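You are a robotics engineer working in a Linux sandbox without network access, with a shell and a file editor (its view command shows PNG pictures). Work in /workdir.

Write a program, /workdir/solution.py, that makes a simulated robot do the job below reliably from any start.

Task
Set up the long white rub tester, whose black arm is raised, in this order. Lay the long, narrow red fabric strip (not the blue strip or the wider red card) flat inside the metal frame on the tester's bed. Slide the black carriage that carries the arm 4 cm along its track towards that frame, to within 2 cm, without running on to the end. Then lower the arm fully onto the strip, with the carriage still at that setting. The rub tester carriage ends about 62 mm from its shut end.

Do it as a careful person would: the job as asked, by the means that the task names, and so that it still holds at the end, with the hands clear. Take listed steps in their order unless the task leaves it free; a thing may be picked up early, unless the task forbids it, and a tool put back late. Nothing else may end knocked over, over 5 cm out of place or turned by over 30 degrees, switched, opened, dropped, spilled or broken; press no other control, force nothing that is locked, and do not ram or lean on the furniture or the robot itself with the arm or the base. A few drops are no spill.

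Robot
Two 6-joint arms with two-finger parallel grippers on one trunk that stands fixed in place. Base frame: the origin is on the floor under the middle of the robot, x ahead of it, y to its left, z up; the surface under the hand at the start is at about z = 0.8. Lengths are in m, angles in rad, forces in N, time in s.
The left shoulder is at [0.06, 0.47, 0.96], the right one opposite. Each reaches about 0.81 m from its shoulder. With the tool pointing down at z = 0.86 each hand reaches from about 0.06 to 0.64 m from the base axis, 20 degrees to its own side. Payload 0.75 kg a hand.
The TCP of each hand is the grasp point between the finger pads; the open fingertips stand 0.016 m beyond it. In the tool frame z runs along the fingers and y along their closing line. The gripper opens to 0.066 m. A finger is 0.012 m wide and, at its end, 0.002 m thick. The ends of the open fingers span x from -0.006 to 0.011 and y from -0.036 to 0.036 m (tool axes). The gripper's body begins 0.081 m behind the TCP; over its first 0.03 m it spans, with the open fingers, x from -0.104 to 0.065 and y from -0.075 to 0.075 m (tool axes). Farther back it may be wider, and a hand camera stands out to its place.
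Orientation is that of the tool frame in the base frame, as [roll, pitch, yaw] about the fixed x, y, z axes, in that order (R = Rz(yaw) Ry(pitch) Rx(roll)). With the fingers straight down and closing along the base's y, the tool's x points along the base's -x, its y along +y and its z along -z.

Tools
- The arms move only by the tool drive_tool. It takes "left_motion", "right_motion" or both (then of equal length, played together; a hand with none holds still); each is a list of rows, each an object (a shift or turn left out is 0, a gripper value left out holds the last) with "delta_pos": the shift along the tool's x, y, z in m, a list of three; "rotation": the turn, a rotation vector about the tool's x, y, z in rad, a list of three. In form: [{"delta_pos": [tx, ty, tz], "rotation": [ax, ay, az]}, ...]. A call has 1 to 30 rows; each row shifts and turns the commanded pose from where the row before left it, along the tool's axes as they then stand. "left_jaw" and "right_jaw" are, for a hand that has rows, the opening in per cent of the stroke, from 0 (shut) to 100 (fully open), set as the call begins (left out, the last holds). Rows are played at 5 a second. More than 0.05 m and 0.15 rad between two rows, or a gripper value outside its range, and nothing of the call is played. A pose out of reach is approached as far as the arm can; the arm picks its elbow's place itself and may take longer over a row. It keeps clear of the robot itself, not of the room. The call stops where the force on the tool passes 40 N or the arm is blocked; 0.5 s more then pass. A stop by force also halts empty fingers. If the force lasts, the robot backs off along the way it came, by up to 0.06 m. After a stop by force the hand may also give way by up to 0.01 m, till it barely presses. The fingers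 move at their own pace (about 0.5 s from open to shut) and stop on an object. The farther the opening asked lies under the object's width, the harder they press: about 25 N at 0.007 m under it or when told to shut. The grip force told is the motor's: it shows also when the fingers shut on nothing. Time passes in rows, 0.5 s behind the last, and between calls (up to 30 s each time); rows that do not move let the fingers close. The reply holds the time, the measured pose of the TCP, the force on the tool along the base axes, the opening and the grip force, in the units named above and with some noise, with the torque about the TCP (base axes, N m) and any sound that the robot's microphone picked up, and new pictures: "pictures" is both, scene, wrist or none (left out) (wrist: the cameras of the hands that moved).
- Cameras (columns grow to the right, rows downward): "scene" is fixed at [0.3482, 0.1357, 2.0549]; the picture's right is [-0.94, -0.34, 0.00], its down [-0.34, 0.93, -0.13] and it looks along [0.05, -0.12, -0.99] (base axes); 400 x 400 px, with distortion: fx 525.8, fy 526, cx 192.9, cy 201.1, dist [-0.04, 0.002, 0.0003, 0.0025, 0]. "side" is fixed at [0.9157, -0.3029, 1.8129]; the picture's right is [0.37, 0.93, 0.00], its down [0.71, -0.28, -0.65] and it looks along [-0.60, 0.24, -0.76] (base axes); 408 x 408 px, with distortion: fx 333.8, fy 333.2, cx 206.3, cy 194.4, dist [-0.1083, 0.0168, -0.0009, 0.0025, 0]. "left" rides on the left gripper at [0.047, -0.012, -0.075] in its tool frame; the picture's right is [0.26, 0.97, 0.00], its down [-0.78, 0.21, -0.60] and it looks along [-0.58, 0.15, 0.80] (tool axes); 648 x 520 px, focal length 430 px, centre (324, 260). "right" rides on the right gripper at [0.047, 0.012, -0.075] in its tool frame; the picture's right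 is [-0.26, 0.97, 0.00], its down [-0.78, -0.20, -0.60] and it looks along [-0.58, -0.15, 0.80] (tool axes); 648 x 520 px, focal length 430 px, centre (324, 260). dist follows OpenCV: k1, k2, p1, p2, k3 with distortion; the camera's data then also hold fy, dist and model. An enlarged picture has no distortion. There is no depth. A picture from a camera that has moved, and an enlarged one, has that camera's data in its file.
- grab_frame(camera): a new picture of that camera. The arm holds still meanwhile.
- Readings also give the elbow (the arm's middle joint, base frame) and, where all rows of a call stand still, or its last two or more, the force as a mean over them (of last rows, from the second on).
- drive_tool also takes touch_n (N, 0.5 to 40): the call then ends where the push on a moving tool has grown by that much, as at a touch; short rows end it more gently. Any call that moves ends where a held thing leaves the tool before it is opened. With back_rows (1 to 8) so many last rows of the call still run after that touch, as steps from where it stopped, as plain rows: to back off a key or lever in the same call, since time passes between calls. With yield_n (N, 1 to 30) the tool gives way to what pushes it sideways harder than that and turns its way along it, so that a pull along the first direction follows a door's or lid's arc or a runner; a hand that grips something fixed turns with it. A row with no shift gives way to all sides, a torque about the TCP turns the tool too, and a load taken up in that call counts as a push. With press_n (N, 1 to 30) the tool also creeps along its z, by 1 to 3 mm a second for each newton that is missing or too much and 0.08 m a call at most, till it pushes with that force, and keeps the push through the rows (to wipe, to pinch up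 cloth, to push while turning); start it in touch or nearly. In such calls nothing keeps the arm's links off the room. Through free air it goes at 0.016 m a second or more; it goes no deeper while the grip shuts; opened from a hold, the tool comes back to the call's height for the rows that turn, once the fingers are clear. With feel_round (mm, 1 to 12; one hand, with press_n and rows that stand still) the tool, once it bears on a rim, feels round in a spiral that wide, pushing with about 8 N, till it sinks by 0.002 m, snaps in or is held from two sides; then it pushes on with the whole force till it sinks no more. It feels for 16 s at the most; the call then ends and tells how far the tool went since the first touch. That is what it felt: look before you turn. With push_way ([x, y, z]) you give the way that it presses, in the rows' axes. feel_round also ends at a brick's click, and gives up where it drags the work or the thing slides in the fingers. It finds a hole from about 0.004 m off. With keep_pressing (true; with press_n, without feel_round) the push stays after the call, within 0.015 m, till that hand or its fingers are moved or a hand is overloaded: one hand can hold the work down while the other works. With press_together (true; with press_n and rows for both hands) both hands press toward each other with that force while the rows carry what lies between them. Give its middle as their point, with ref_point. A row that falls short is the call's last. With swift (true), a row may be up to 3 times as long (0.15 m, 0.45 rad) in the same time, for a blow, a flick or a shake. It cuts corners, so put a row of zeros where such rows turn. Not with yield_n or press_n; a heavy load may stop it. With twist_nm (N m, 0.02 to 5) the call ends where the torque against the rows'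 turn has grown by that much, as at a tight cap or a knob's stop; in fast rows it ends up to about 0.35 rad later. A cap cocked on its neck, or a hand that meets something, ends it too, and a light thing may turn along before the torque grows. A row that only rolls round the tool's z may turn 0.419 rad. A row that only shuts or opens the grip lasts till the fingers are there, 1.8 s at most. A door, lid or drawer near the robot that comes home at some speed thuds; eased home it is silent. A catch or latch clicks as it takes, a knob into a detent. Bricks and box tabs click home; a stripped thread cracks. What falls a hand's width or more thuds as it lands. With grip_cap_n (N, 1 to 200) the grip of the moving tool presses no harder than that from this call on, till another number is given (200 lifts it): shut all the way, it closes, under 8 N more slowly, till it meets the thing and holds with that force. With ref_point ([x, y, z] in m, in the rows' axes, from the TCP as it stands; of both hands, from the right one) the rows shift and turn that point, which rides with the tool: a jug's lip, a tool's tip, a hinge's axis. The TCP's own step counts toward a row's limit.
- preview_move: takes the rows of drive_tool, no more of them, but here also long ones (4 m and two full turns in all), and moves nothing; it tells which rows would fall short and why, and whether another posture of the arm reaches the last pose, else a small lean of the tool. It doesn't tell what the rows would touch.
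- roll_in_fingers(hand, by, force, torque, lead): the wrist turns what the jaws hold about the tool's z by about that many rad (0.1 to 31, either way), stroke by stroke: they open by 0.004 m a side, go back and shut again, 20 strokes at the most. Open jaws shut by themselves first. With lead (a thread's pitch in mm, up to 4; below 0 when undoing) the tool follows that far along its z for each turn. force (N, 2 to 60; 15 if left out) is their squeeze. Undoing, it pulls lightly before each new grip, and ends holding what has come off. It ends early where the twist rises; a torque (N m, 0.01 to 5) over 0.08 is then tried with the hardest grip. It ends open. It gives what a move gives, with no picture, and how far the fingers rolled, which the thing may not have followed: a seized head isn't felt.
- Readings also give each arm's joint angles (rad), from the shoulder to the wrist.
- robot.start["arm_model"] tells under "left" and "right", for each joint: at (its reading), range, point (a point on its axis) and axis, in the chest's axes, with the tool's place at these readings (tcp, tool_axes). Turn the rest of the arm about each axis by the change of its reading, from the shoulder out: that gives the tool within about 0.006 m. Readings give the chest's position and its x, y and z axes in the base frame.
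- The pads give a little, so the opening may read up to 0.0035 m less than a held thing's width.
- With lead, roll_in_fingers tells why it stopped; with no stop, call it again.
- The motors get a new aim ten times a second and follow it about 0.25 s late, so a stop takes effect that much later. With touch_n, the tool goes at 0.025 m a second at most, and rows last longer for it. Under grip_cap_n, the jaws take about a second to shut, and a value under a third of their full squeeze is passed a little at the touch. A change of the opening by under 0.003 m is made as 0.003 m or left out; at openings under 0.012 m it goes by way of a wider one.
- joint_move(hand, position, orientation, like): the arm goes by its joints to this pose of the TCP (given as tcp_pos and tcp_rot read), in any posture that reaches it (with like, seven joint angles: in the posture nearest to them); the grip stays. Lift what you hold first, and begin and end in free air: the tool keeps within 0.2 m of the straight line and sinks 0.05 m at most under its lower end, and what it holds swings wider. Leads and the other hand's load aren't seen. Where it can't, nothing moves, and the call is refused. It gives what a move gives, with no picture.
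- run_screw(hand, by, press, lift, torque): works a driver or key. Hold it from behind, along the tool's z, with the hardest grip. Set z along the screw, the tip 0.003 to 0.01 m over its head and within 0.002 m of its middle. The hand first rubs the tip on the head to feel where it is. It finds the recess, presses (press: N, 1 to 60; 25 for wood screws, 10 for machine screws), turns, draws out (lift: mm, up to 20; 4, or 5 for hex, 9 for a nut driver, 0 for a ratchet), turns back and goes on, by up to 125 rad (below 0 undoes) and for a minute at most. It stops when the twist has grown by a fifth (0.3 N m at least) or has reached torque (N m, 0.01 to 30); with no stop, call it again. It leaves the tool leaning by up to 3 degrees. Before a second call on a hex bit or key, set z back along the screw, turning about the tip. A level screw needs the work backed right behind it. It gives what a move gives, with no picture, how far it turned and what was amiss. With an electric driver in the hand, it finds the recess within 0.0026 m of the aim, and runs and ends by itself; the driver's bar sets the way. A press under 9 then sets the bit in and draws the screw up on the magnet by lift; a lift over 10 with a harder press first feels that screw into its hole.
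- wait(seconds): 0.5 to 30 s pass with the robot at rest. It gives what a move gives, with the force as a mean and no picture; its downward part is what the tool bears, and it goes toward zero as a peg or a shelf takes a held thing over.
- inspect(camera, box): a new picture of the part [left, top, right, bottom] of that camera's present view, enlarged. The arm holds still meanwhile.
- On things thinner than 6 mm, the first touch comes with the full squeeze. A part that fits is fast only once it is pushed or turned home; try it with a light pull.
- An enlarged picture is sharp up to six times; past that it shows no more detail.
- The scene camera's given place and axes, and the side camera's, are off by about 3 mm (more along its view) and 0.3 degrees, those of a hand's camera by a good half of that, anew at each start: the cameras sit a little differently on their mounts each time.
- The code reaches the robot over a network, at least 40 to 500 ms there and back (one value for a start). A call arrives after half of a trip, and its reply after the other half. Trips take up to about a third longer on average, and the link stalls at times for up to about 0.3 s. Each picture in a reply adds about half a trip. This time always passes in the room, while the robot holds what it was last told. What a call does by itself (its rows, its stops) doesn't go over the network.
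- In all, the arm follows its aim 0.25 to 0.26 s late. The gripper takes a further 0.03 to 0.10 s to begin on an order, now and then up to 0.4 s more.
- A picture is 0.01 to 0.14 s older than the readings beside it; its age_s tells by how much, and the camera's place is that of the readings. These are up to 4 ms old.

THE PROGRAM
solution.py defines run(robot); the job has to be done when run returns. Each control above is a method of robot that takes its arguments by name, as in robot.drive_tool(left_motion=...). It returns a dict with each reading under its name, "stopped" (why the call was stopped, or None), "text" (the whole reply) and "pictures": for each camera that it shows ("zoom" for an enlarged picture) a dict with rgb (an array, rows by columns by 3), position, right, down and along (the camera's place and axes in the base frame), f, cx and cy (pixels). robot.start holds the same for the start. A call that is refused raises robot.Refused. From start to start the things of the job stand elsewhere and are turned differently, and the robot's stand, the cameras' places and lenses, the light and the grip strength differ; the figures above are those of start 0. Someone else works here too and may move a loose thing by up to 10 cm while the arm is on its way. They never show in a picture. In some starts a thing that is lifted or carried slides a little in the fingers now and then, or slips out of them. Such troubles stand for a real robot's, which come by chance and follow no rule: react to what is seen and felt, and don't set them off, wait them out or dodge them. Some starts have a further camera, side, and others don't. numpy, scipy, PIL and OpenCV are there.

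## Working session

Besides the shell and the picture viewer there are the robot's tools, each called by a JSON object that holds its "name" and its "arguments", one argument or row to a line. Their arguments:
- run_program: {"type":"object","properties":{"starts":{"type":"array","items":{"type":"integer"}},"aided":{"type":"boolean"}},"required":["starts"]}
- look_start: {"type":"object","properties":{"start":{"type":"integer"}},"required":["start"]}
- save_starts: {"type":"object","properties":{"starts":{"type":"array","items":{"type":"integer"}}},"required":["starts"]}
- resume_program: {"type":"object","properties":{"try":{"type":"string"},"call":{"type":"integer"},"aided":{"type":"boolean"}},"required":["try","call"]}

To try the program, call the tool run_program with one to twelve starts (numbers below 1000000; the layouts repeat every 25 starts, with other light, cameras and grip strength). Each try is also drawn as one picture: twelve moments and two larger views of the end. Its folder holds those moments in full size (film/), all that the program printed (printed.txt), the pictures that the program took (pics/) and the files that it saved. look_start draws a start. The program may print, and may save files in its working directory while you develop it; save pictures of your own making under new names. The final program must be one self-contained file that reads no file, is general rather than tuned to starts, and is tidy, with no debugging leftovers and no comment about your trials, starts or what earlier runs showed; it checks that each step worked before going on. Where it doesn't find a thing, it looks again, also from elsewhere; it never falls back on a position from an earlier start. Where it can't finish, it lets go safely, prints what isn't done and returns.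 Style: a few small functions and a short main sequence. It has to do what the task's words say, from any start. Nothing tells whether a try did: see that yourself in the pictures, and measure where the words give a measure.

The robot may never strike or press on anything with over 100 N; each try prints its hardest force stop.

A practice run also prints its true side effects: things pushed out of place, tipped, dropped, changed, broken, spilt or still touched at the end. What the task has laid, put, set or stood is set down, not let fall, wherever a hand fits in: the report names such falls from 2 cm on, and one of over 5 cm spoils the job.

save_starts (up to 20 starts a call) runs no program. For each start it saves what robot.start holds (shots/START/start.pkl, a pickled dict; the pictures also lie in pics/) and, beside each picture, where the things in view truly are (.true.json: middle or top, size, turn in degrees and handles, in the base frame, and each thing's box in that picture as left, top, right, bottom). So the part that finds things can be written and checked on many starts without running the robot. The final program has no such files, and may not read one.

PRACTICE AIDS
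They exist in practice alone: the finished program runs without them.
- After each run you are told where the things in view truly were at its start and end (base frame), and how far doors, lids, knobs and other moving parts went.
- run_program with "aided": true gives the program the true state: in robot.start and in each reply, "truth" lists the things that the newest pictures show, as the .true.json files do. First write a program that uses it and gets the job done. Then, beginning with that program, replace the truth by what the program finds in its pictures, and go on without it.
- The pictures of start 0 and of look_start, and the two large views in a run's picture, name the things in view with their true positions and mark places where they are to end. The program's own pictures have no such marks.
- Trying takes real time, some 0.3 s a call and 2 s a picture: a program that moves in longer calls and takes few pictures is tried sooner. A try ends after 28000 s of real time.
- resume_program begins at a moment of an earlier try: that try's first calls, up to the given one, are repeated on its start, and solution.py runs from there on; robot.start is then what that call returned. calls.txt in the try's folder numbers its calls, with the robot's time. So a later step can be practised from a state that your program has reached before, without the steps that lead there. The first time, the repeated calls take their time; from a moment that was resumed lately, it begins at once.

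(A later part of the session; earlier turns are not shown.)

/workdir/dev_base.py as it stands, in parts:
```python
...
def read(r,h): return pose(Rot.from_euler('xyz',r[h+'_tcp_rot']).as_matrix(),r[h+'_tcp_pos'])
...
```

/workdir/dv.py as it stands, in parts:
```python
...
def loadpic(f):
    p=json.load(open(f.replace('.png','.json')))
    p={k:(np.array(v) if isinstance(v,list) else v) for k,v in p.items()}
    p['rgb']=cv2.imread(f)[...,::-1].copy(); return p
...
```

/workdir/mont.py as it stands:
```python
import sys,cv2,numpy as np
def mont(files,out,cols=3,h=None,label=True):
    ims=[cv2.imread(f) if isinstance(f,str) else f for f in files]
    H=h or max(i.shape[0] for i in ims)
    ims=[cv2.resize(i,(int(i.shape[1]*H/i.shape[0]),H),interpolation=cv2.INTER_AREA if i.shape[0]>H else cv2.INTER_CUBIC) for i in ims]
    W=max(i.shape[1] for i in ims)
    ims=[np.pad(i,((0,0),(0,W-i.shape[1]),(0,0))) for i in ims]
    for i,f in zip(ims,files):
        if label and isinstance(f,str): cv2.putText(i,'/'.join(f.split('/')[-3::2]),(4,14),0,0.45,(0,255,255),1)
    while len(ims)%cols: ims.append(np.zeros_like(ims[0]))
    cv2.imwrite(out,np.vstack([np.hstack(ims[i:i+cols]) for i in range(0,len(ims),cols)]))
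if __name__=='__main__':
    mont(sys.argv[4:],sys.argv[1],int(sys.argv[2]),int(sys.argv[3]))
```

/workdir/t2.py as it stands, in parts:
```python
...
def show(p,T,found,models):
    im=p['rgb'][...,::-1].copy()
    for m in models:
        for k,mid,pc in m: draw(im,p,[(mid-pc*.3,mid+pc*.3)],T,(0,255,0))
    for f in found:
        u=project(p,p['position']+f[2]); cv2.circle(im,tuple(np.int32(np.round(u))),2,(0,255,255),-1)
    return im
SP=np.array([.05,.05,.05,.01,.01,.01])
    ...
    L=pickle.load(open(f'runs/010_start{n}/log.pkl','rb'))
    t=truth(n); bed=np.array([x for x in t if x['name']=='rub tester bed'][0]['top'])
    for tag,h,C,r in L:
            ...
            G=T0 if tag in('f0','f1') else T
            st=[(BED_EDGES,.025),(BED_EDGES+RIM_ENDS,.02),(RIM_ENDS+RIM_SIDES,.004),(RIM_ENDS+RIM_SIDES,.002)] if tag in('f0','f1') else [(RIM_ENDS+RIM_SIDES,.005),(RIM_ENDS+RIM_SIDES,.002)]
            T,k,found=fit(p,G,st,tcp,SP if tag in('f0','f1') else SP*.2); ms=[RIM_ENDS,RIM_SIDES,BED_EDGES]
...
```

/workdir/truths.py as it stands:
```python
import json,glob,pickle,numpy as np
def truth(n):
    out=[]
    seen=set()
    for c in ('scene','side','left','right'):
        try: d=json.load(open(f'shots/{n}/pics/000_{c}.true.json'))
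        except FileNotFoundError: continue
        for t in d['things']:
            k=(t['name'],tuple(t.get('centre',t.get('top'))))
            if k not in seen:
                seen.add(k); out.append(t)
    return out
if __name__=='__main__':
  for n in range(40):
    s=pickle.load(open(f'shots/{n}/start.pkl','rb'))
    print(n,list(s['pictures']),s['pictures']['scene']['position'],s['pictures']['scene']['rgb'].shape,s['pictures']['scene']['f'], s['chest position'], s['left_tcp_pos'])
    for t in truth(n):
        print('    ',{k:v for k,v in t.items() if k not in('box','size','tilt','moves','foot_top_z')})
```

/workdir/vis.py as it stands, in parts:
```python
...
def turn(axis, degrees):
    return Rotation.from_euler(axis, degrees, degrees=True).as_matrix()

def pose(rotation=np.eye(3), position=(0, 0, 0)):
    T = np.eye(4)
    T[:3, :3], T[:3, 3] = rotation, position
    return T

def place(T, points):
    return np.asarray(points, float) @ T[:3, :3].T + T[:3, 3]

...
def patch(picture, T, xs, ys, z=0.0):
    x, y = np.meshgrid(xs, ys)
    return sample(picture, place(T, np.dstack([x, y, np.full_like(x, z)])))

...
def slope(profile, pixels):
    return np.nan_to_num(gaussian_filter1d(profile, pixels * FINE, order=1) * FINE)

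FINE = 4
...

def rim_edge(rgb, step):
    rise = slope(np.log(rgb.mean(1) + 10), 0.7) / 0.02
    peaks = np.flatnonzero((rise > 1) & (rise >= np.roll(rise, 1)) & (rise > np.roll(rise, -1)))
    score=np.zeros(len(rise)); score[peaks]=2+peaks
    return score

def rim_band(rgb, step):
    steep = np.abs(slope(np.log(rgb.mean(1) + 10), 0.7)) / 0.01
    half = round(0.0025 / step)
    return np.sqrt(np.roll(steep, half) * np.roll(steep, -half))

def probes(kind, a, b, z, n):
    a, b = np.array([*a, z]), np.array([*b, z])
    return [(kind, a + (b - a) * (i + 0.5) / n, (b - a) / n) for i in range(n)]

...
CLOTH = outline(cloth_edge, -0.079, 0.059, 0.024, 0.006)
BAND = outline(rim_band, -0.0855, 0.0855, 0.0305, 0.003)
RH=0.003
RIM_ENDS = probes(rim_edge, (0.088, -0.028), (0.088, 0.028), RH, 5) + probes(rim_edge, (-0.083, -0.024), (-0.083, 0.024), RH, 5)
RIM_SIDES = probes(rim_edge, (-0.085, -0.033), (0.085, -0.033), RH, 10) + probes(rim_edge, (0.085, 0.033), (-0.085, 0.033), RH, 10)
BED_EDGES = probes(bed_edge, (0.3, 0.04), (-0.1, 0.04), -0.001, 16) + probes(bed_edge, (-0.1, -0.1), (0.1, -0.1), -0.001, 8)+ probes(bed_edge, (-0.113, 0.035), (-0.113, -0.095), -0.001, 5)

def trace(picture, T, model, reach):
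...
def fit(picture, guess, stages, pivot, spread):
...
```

View /workdir/v/a.png

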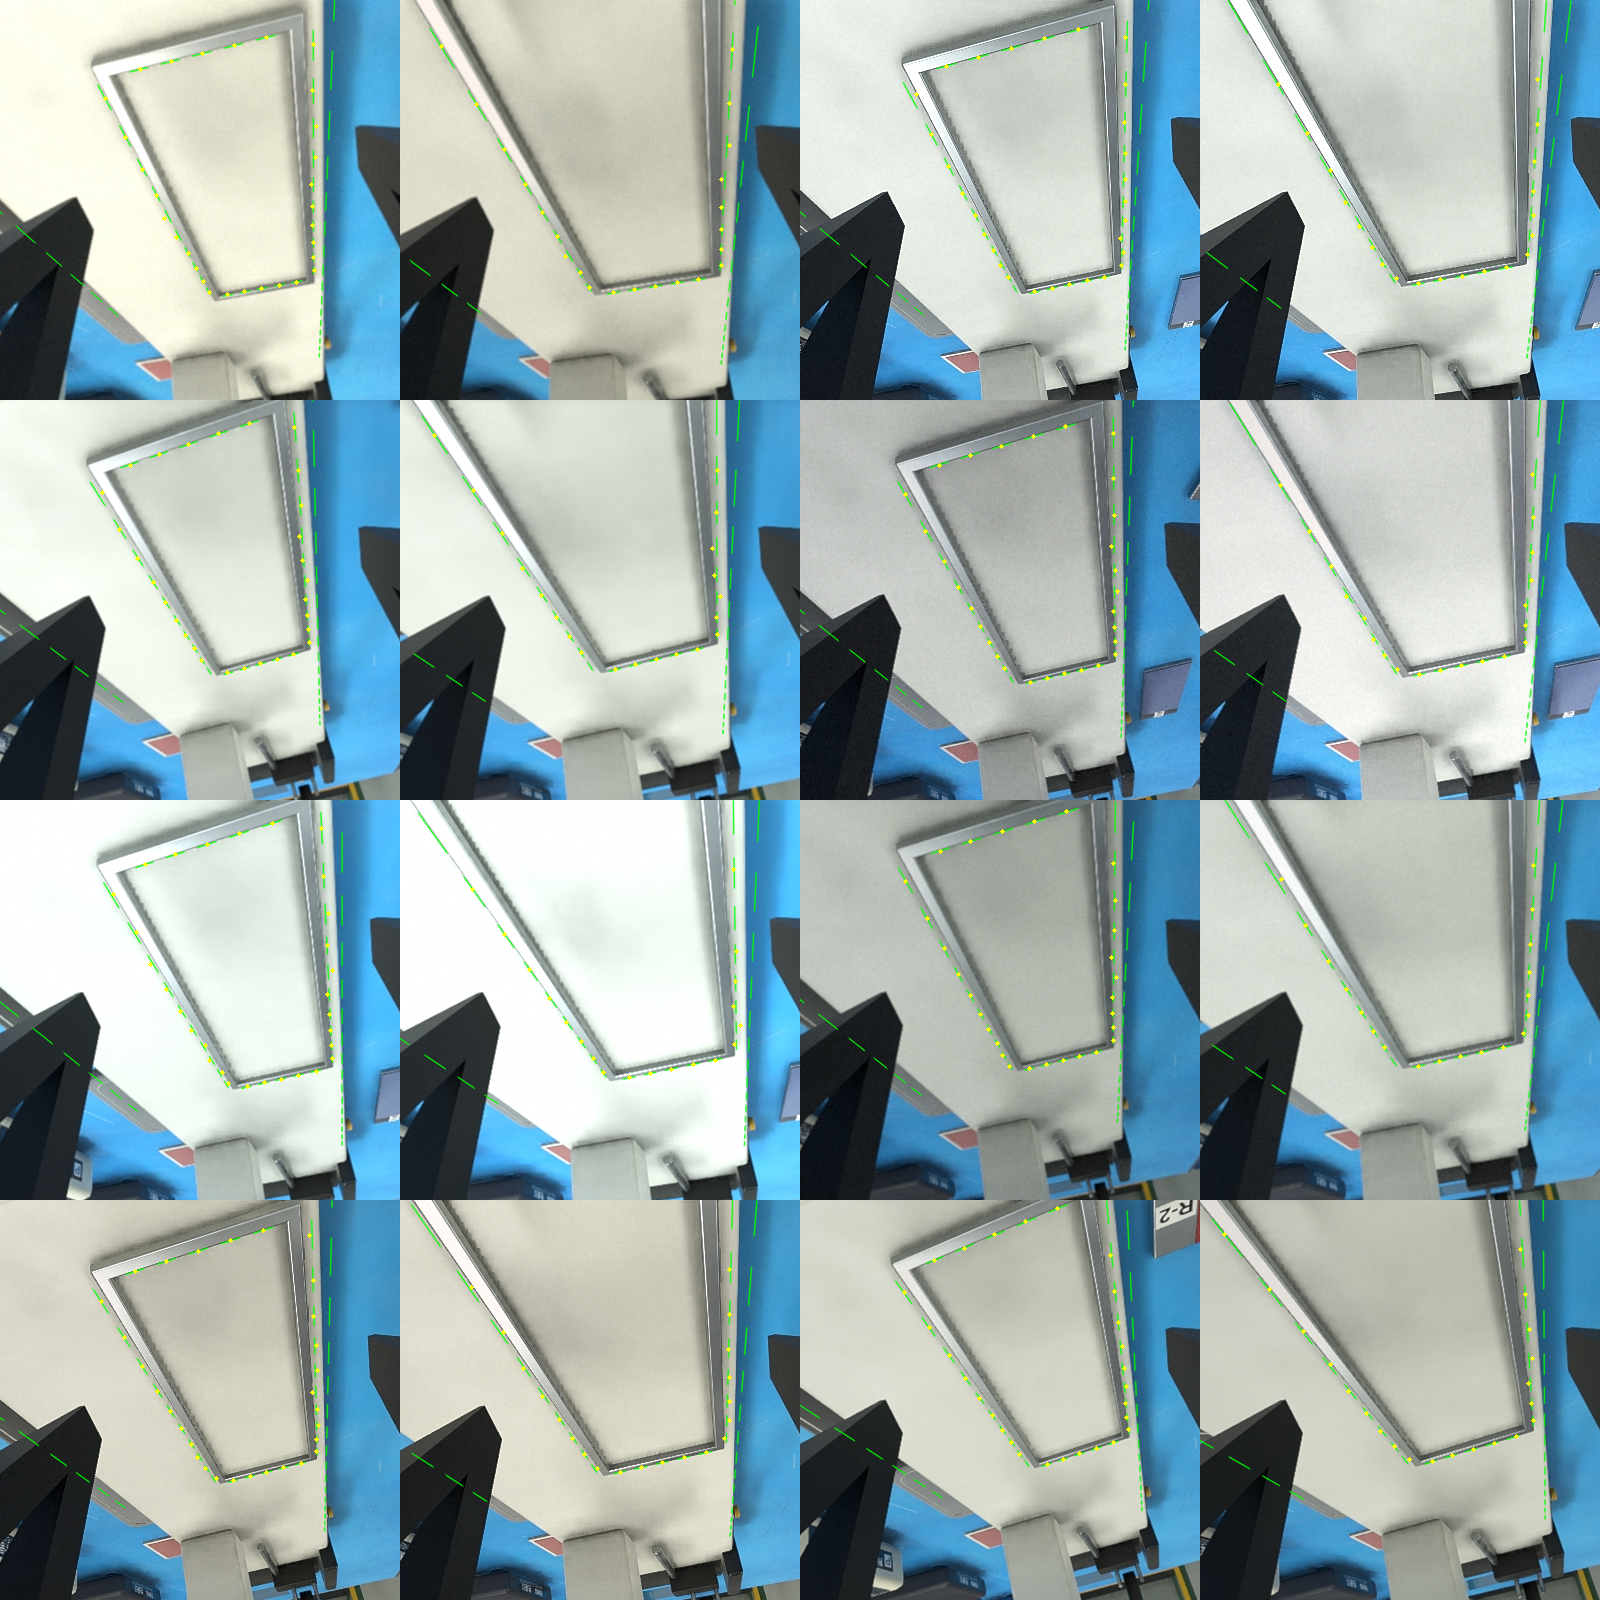

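```bash
cd /workdir; cat > t3.py <<'E'
from dv import *
from truths import truth
from vis import *
SPS=np.array([1e-6,1e-6,.05,.02,.02,1e-6])
W,H=900,150
rows=[]
def plot(profs,xs,lo=0,hi=255):
    im=np.full((H*2,W,3),255,np.uint8)
    for x in range(int(np.ceil(xs[0])),int(xs[-1])+1):
        X=int((x-xs[0])/(xs[-1]-xs[0])*W); cv2.line(im,(X,0),(X,2*H),(220,220,220),1); cv2.putText(im,str(x),(X+2,12),0,.4,(0,0,0))
    for i,p in enumerate(profs):
        c=tuple(int(v) for v in cv2.applyColorMap(np.uint8([[i*255//len(profs)]]),cv2.COLORMAP_TURBO)[0,0])
        cv2.polylines(im,[np.int32(np.c_[(xs-xs[0])/(xs[-1]-xs[0])*W,2*H-(np.nan_to_num(p)-lo)/(hi-lo)*2*H])],False,c,1,cv2.LINE_AA)
    return im
if __name__=='__main__':
  P=[[],[],[],[]]
  for n in (1,3,8,12,14,16,17,21):
    t=truth(n); bed=np.array([x for x in t if x['name']=='rub tester bed'][0]['top'])
    p=loadpic(f'runs/006_start{n}/pics/001_zoom.png')
    T0=pose(turn('z',90),bed)
    T,k,found=fit(p,T0,[(BED_EDGES,.025),(BAND,.008),(BAND,.002)],bed,SPS)
    print(n,k,len(found),np.round((T[:3,3]-bed)*1000,1),np.round(np.degrees(np.arctan2(T[1,0],T[0,0])),2))
    s=np.arange(22,44,.1); e=np.arange(78,98,.1)
    P[0].append(patch(p,T,np.linspace(-.07,.07,200),s/1000,.003).mean((1,2)))
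    P[1].append(patch(p,T,np.linspace(-.07,.07,200),-s/1000,.003).mean((1,2)))
    P[2].append(patch(p,T,e/1000,np.linspace(-.02,.02,100),.003).mean((0,2)))
    P[3].append(patch(p,T,-e/1000,np.linspace(-.02,.02,100),.003).mean((0,2)))
  mont([plot(P[0],s,60),plot(P[1],s,60),plot(P[2],e,60),plot(P[3],e,60)],'v/a.png',2)
E
python3 t3.py
```

```text
1 17 24 [-0.4 -2.5  0. ] 88.7
3 22 24 [-9. -8.  0.] 89.76
8 24 24 [5.8 6.3 0. ] 89.84
12 22 24 [-0.9  0.4  0. ] 89.98
14 24 24 [6.2 5.4 0. ] 90.06
16 24 24 [-3.6 -1.6  0. ] 90.03
17 24 24 [-1.3 -0.1  0. ] 89.85
21 24 24 [-6.  6. -0.] 89.87
```

View /workdir/v/a.png

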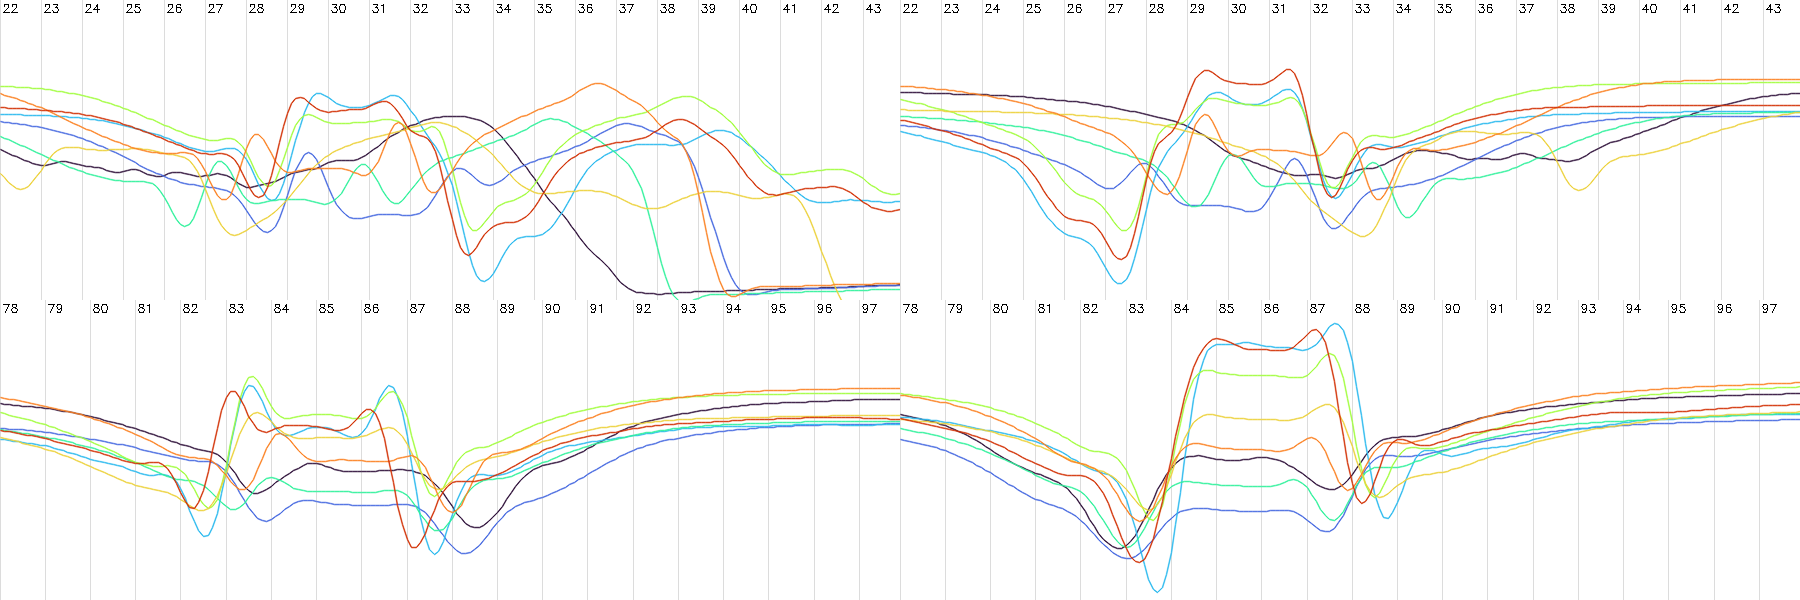

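```bash
cd /workdir; python3 - <<'E'
s=open('vis.py').read()
i=s.index('def rim_edge('); j=s.index('def probes(')
new='''def rim_edge(rgb, step):
    light = np.log(rgb.mean(1) + 10)
    rise = (slope(light, 0.7) - slope(light, 2.5)) / 0.01
    rise[:10 * FINE] = rise[-10 * FINE:] = 0
    peak = (rise > max(1, 0.4 * rise.max())) & (rise >= np.roll(rise, 1)) & (rise > np.roll(rise, -1))
    return peak * np.arange(len(rise))

def rim_band(rgb, step):
    groove = np.nan_to_num(gaussian_filter1d(np.log(rgb.mean(1) + 10), 0.0006 / step, order=2, truncate=6)) * (0.0006 / step) ** 2 / 0.005
    half = round(0.0025 / step)
    return np.sqrt(np.maximum(np.roll(groove, half),0) * np.maximum(np.roll(groove, -half),0))

'''
s=s[:i]+new+s[j:]
s=s.replace("-0.0855, 0.0855, 0.0305","-0.085, 0.085, 0.030").replace("(0.088, -0.028), (0.088, 0.028)","(0.087, -0.028), (0.087, 0.028)").replace("0.033)","0.032)")
open('vis.py','w').write(s)
s=open('t2.py').read()
s=s.replace("(RIM_ENDS+RIM_SIDES,.004),(RIM_ENDS+RIM_SIDES,.002)]","(BED_EDGES+RIM_ENDS,.01),(RIM_ENDS+RIM_SIDES,.003),(RIM_ENDS+RIM_SIDES,.002)]")
s=s.replace("[(RIM_ENDS+RIM_SIDES,.005),(RIM_ENDS+RIM_SIDES,.002)]","[(BED_EDGES+RIM_ENDS,.01),(RIM_ENDS+RIM_SIDES,.003),(RIM_ENDS+RIM_SIDES,.002)]")
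open('t2.py','w').write(s)
E
python3 t3.py; python3 t2.py | awk '{printf "%s%s", $0, (NR%5?" | ":"\n")}' | sed 's/  */ /g'
```

```text
1 24 24 [ 3.3 -1.9  0. ] 90.12
3 22 24 [-9.6 -7.5  0. ] 89.89
8 24 24 [5.2 5.8 0. ] 89.87
12 24 24 [0.5 0.5 0. ] 89.91
14 24 24 [5.7 4.9 0. ] 90.2
16 24 24 [ 1.8 -2.1  0. ] 89.96
17 24 24 [-0.8 -0.1  0. ] 89.88
21 24 24 [-6.5  5.4  0. ] 90.05
1 f0 18 24 [-12.9 -20.3 -16. ] [ 3.8 -7.6 0.3] | 1 f1 30 30 [ -1.8 3.4 -10.9] [-2.8 -1.2 2.5] | 1 f2 21 21 [-2.2 4.1 -9.5] [-2.9 -1.5 2.6] | 1 f3 18 18 [-2.7 4.2 -8.5] [-3.1 -1.9 2.7] | 1 f4 18 18 [-3.4 4.9 -8.6] [-3.2 -2.1 2.6]
2 f0 22 22 [ 3.8 8.3 -11.7] [-1.8 -0.5 0.8] | 2 f1 30 30 [ 1.1 4.1 -9.1] [-1.5 -0.6 1.8] | 2 f2 20 20 [ 1. 4.8 -7.8] [-1.8 -0.8 1.9] | 2 f3 18 18 [ 0.7 5.2 -7. ] [-2.1 -1. 1.9] | 2 f4 18 18 [ 0.4 5.9 -7.1] [-2.2 -1. 1.9]
3 f0 19 22 [-20.3 -2.3 7.3] [-1.7 -3.8 -0.5] | 3 f1 30 30 [ 0.6 -3.2 -1.5] [1.3 2.3 0.3] | 3 f2 21 21 [ 0.8 -2.4 -0.3] [0.8 2.2 0.3] | 3 f3 18 18 [ 0.6 -2.6 0.6] [0.6 2.2 0.3] | 3 f4 18 18 [ 0.5 -2.7 0.7] [0.5 2.2 0.2]
4 f0 22 22 [ 1.4 4.8 -11. ] [-0.1 1. 1. ] | 4 f1 30 30 [ 0.4 2.2 -5.6] [0.3 0.8 1.3] | 4 f2 20 20 [ 0.2 2.9 -4.2] [-0. 0.6 1.3] | 4 f3 18 18 [ 0.1 3.1 -3.4] [-0.3 0.5 1.3] | 4 f4 18 18 [ 0. 3.3 -3.3] [-0.5 0.5 1.3]
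5 f0 17 22 [-12.8 -15.6 -18.5] [ 6.2 -7.3 -2.4] | 5 f1 30 30 [ 0.5 6.4 -8.6] [-0.9 -0.6 -1.3] | 5 f2 20 20 [ 0.4 7.5 -7.2] [-1. -0.6 -1.2] | 5 f3 18 18 [-0.1 8.1 -6.2] [-1.1 -0.8 -1.2] | 5 f4 18 18 [-0.3 8.3 -5.9] [-1.2 -1. -1.2]
6 f0 14 22 [-9.3 -0.2 7.7] [-0.9 -0.7 -1. ] | 6 f1 29 29 [ 2.5 0.6 -1.9] [2.1 1.1 1.4] | 6 f2 20 20 [ 2.1 1. -0.5] [1.7 0.9 1.4] | 6 f3 18 18 [2.1 1. 0.2] [1.5 0.9 1.4] | 6 f4 18 18 [2. 1. 0.5] [1.3 0.9 1.4]
9 f0 22 22 [ 0.5 2.4 -10.9] [0.5 1.3 0.7] | 9 f1 30 30 [ 1.2 0.8 -6.2] [1.4 1.2 0.7] | 9 f2 21 21 [ 1.1 2. -4.9] [1. 1.2 0.7] | 9 f3 18 18 [ 0.9 1.9 -4.3] [0.7 1.2 0.7] | 9 f4 18 18 [ 0.9 2.3 -4.1] [0.6 1.2 0.7]
10 f0 20 22 [-19.4 -4.1 5.5] [ 0.3 -3.5 -3.1] | 10 f1 29 29 [ 2.3 -0.4 -2.9] [ 2.3 3.4 -3.1] | 10 f2 21 21 [ 2.7 0.9 -1.1] [ 1.8 3.5 -3.2] | 10 f3 18 18 [ 2.2 0.5 -0.3] [ 1.5 3.6 -3.2] | 10 f4 19 19 [ 2.6 0.6 -0.2] [ 1.4 3.5 -3.3]
```

View /workdir/v/a.png

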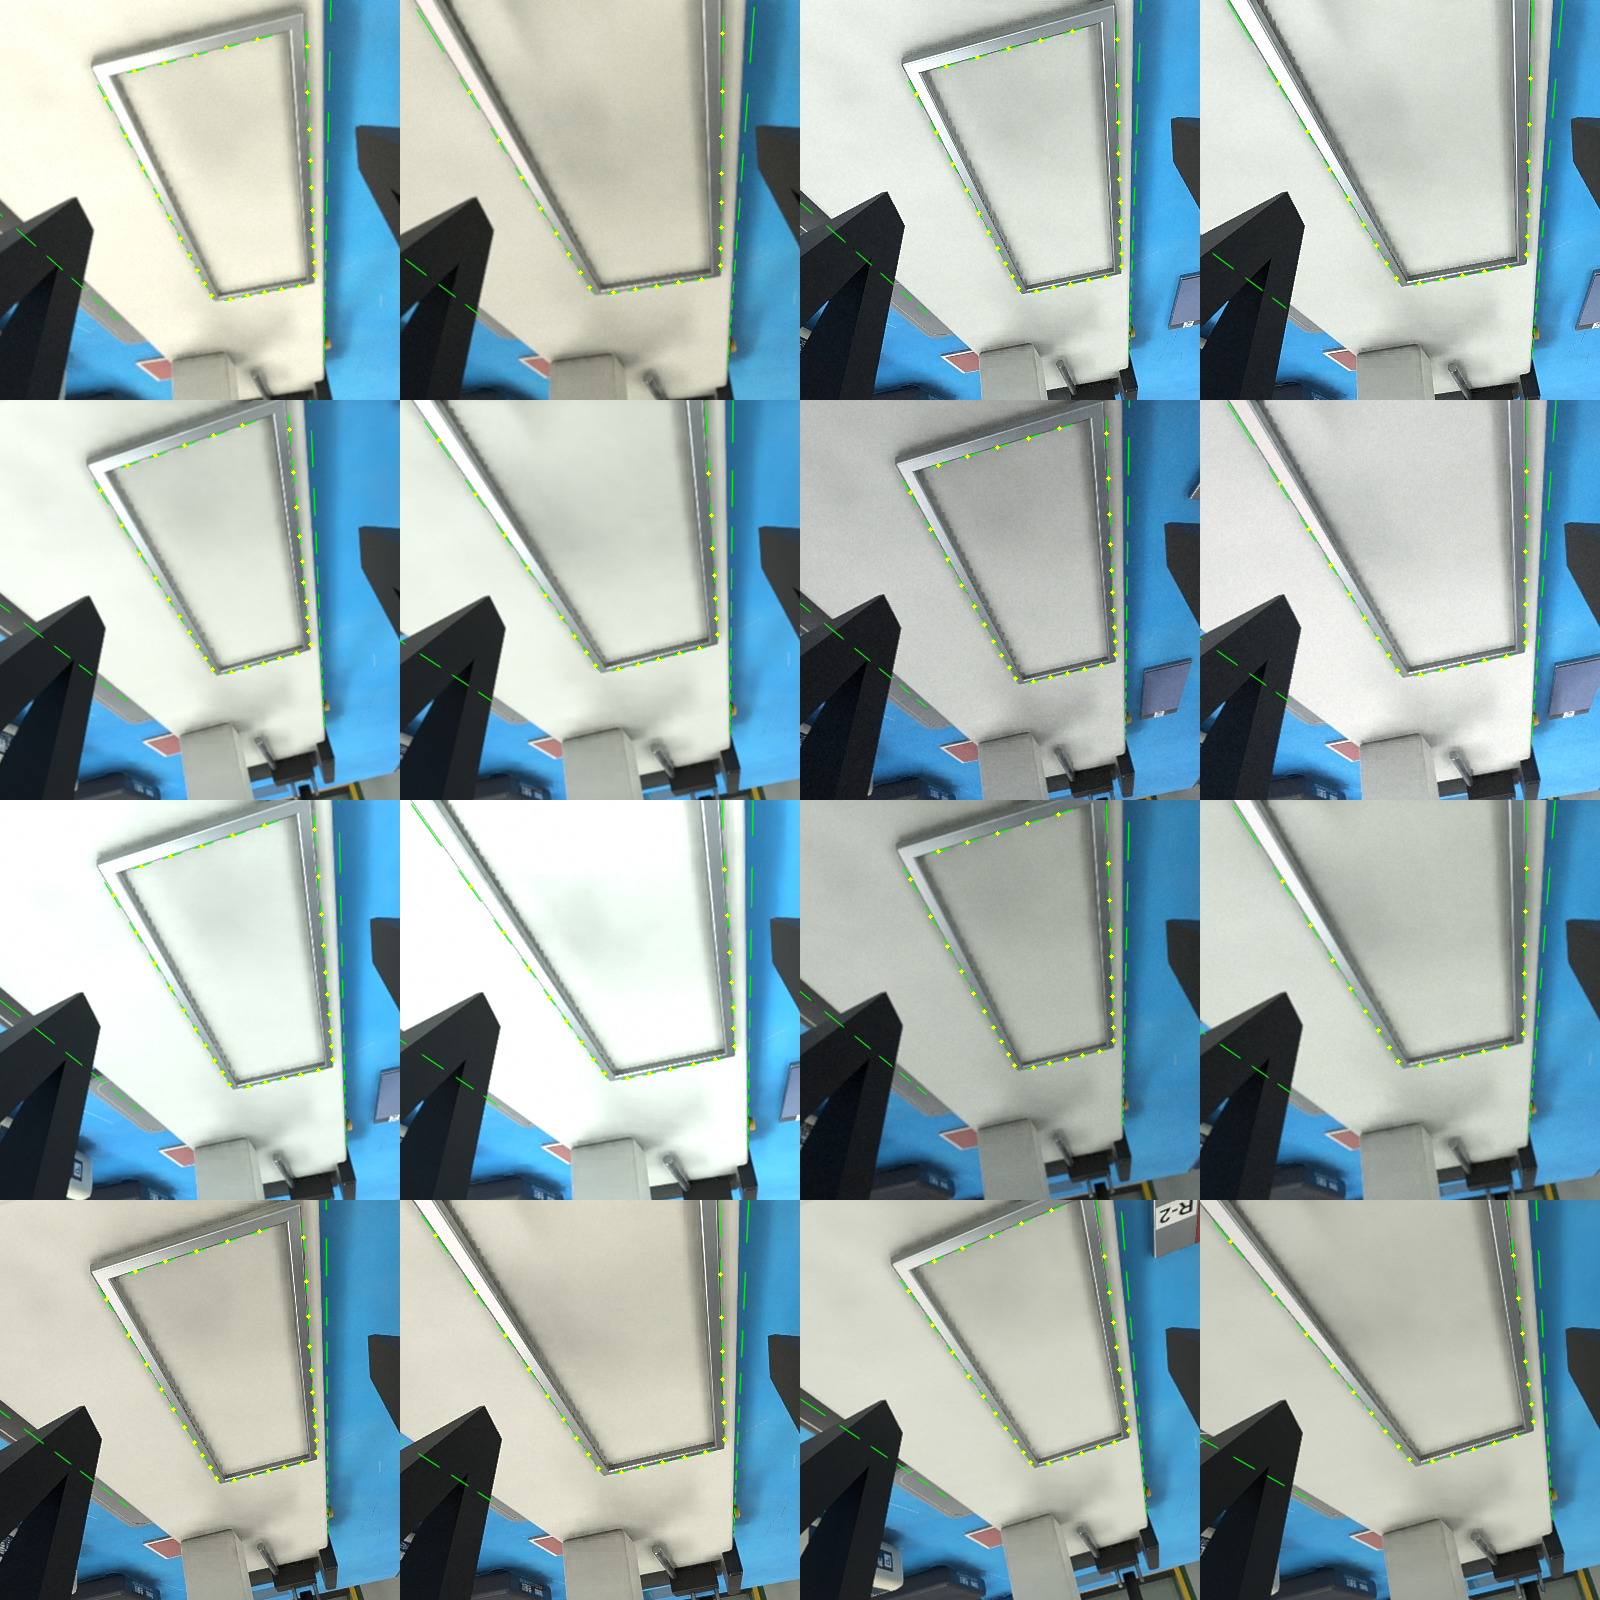

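```bash
cd /workdir; cat > t4.py <<'E'
from t2 import *
FINEST=[(BED_EDGES,.025),(BED_EDGES+RIM_ENDS,.02),(BED_EDGES+RIM_ENDS,.01),(RIM_ENDS+RIM_SIDES,.003),(RIM_ENDS+RIM_SIDES,.002)]
rng=np.random.default_rng(0)
import sys
tot=bad=0
for n in (1,2,3,4,5,6,9,10):
    L=pickle.load(open(f'runs/010_start{n}/log.pkl','rb'))
    bed=np.array([.55,-.135,.862]); T0=pose(turn('z',90),bed)
    r=[l for l in L if l[0]=='f1'][0][3]; p=r['pictures']['right']; tcp=np.array(r['right_tcp_pos'])
    T,k,found=fit(p,T0,FINEST,tcp,SP)
    if len(sys.argv)>1:
        f=trace(p,T,BED_EDGES,.004); Ti=np.linalg.inv(T); c=place(Ti,p['position']); d=f[:,2]@Ti[:3,:3].T
        P=c+d*((-.001-c[2])/d[:,2])[:,None]
        print(n,np.round(P[f[:,0,1]>.039,1]*1000,1)[::2],np.round(P[f[:,0,1]<-.099,1]*1000,1),np.round(P[f[:,0,0]<-.112,0]*1000,1))
    else:
        o=[]
        for i in range(12):
            R=Rot.from_rotvec(rng.normal(0,.025,3)).as_matrix(); G=pose(R,tcp-R@tcp+rng.normal(0,[.008,.008,.004]))@T0
            T2,k2,_=fit(p,G,FINEST,tcp,SP); e=np.linalg.norm(T2[:3,3]-T[:3,3])*1000; o.append(f'{e:.1f}/{k2}'); tot+=1; bad+=e>2
        print(n,*o)
print(bad,tot)
E
python3 t4.py 1; python3 t4.py
```

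```text
1 [39.7 39.3 39.6 39.1 38.9 38.5 38.2 37.9] [-96.1 -96.2 -96.1] []
2 [39.2 39.1 38.9 38.7 38.6 38.3 38.  37.8] [-96.1 -96.2 -96.3] []
3 [39.5 39.  39.1 39.  38.7 38.5 38.3 38.1] [-96.1 -96.2] []
4 [39.2 39.  38.9 38.7 38.5 38.5 38.1 37.9] [-96.1 -96.1 -96. ] []
5 [39.5 39.3 39.2 38.9 38.8 38.6 38.2 38. ] [-96.2 -96.  -96.2] []
6 [39.2 38.8 39.1 38.9 38.7 38.3 38.2 38. ] [-96.1 -96. ] []
9 [38.9 39.  38.7 38.7 38.4 38.2 38.  37.9] [-96.2 -96.  -96.4] []
10 [39.5 39.3 39.2 38.9 38.6 38.4 38.2 37.9] [-96.1 -96.2 -96.3] []
0 0
1 0.0/30 0.0/30 1.1/30 0.0/30 0.0/30 0.0/30 0.0/30 16.5/25 0.0/30 1.1/30 1.1/30 1.1/30
2 0.1/30 1.0/30 0.1/30 0.1/30 14.8/25 0.0/30 0.1/30 0.1/30 0.0/30 1.0/30 16.2/18 0.0/30
3 0.1/30 0.0/30 0.0/30 0.0/30 12.8/15 0.0/30 0.1/30 0.0/30 0.1/30 0.0/30 0.0/30 0.0/30
4 0.0/30 11.2/19 15.9/25 22.5/18 22.4/15 0.0/30 0.0/30 0.0/30 0.0/30 0.0/30 0.0/30 0.0/30
5 14.9/25 0.0/30 14.7/25 0.0/30 0.0/30 0.0/30 0.0/30 0.1/30 0.0/30 0.0/30 0.1/30 13.7/19
6 8.3/23 3.9/20 8.4/20 0.0/29 0.0/29 5.1/20 0.0/29 8.2/23 8.2/23 9.0/20 18.1/18 15.9/25
9 0.1/30 7.3/20 6.0/20 0.0/30 0.1/30 0.1/30 0.1/30 16.1/23 0.1/30 0.0/30 0.1/30 0.1/30
10 0.1/29 0.0/29 0.1/29 15.0/19 0.0/29 0.0/29 0.1/29 0.1/29 0.0/29 0.0/29 8.9/19 0.0/29
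25 96
```

```bash
cd /workdir; sed -i 's/trace(p,T,BED_EDGES,.004)/trace(p,T,BED_EDGES,.014)/' t4.py; python3 t4.py 1 | cut -d']' -f2-; python3 - <<'E'
from t3 import *
for n in (1,3,8,12,14,16,17,21):
    t=truth(n); bed=np.array([x for x in t if x['name']=='rub tester bed'][0]['top'])
    p=loadpic(f'runs/006_start{n}/pics/001_zoom.png')
    T,k,found=fit(p,pose(turn('z',90),bed),[(BED_EDGES,.025),(BAND,.008),(BAND,.002)],bed,SPS)
    f=trace(p,T,BED_EDGES,.014); Ti=np.linalg.inv(T); c=place(Ti,p['position']); d=f[:,2]@Ti[:3,:3].T
    P=c+d*((-.001-c[2])/d[:,2])[:,None]
    print(n,np.round(c,2),*[np.round(np.median(x)*1000,1) for x in(P[f[:,0,1]>.039,1],P[f[:,0,1]<-.099,1],P[f[:,0,0]<-.112,0])])
E
```

```text
 [-93.8 -94.2 -94.8 -95.2 -95.5] []
 [-94.8 -95.  -95.8 -96.  -96.3] []
 [-94.6 -94.8 -95.4 -95.9 -96.2] []
 [-94.6 -94.8 -95.5 -95.7 -96. ] []
 [-94.3 -94.6 -95.4 -95.6 -95.9] []
 [-94.4 -94.7 -95.5 -95.8] []
 [-94.8 -95.1 -95.8 -96.  -96.4] []
 [-94.8 -95.  -95.9 -96.  -96.3] []
0 0
1 [ 0.17 -0.04  1.16] 39.7 -100.1 -114.6
3 [ 0.32 -0.25  1.46] 39.5 -104.6 -114.6
8 [0.13 0.37 1.18] 52.1 -99.1 -114.3
12 [ 0.11 -0.05  1.17] 39.5 -100.0 -114.2
14 [0.06 0.23 1.2 ] 46.8 -99.7 -114.5
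16 [0.02 0.23 1.19] 46.8 -99.7 -114.7
17 [ 0.06 -0.01  1.17] 39.7 -100.3 -114.7
21 [0.22 0.22 1.19] 46.6 -99.0 -113.6
```

```bash
cd /workdir; python3 - <<'E'
s=open('vis.py').read()
i=s.index('BED_EDGES ='); j=s.index('\n',i)
s=s[:i]+"BED_EDGES = probes(bed_edge, (0.3, 0.039), (-0.1, 0.039), -0.004, 16) + probes(bed_edge, (-0.1, -0.099), (0.16, -0.099), -0.004, 13)+ probes(bed_edge, (-0.114, 0.035), (-0.114, -0.095), -0.004, 5)"+s[j:]
open('vis.py','w').write(s)
s=open('t4.py').read()
s=s.replace("[(BED_EDGES,.025),(BED_EDGES+RIM_ENDS,.02),(BED_EDGES+RIM_ENDS,.01),","[(BED_EDGES,.03),(BED_EDGES,.012),(BED_EDGES+RIM_ENDS,.025),(BED_EDGES+RIM_ENDS,.01),")
s=s.replace("o.append(f'{e:.1f}/{k2}');","o.append(f'{e:.1f}/{k2}');\n            if e>2 and len(ims)<12: ims.append(np.hstack([show(p,*fit(p,G,FINEST[:m],tcp,SP)[::2],[RIM_ENDS,BED_EDGES])[:400,50:550] for m in(2,3)]))\n           ")
s+="\nif ims: mont(ims,'v/a.png',2,300)\n"
open('t4.py','w').write(s)
E
python3 t4.py
```

```text
1 0.0/30 0.1/30 0.0/30 0.0/30 0.0/30 0.0/30 0.0/30 15.8/18 0.0/30 0.0/30 0.0/30 0.1/30
2 0.0/30 0.0/30 0.0/30 0.0/30 8.5/19 0.1/30 0.0/30 0.0/30 0.0/30 0.1/30 16.0/18 0.0/30
3 0.0/30 0.0/30 0.1/30 0.0/30 4.8/19 0.0/30 0.0/30 0.0/30 0.0/30 0.0/30 0.0/30 0.0/30
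4 0.0/30 11.2/19 12.3/18 0.0/30 17.2/18 0.0/30 0.0/30 0.1/30 0.0/30 0.1/30 7.0/19 0.0/30
5 11.6/18 0.1/30 32.7/20 0.0/30 0.1/30 0.1/30 7.3/20 15.7/15 0.0/30 11.5/14 0.0/30 14.0/18
6 0.2/29 3.7/20 8.5/19 0.2/29 0.2/29 4.9/20 0.2/29 0.2/29 0.2/29 9.1/19 18.0/18 16.7/18
9 0.0/30 7.1/16 7.1/17 0.0/30 0.0/30 0.0/30 0.0/30 0.0/30 0.0/30 0.0/30 0.0/30 0.0/30
10 0.1/29 0.1/29 0.0/29 15.0/18 0.0/29 0.1/29 0.1/29 0.1/29 0.1/29 0.0/29 8.9/19 0.0/29
24 96
```

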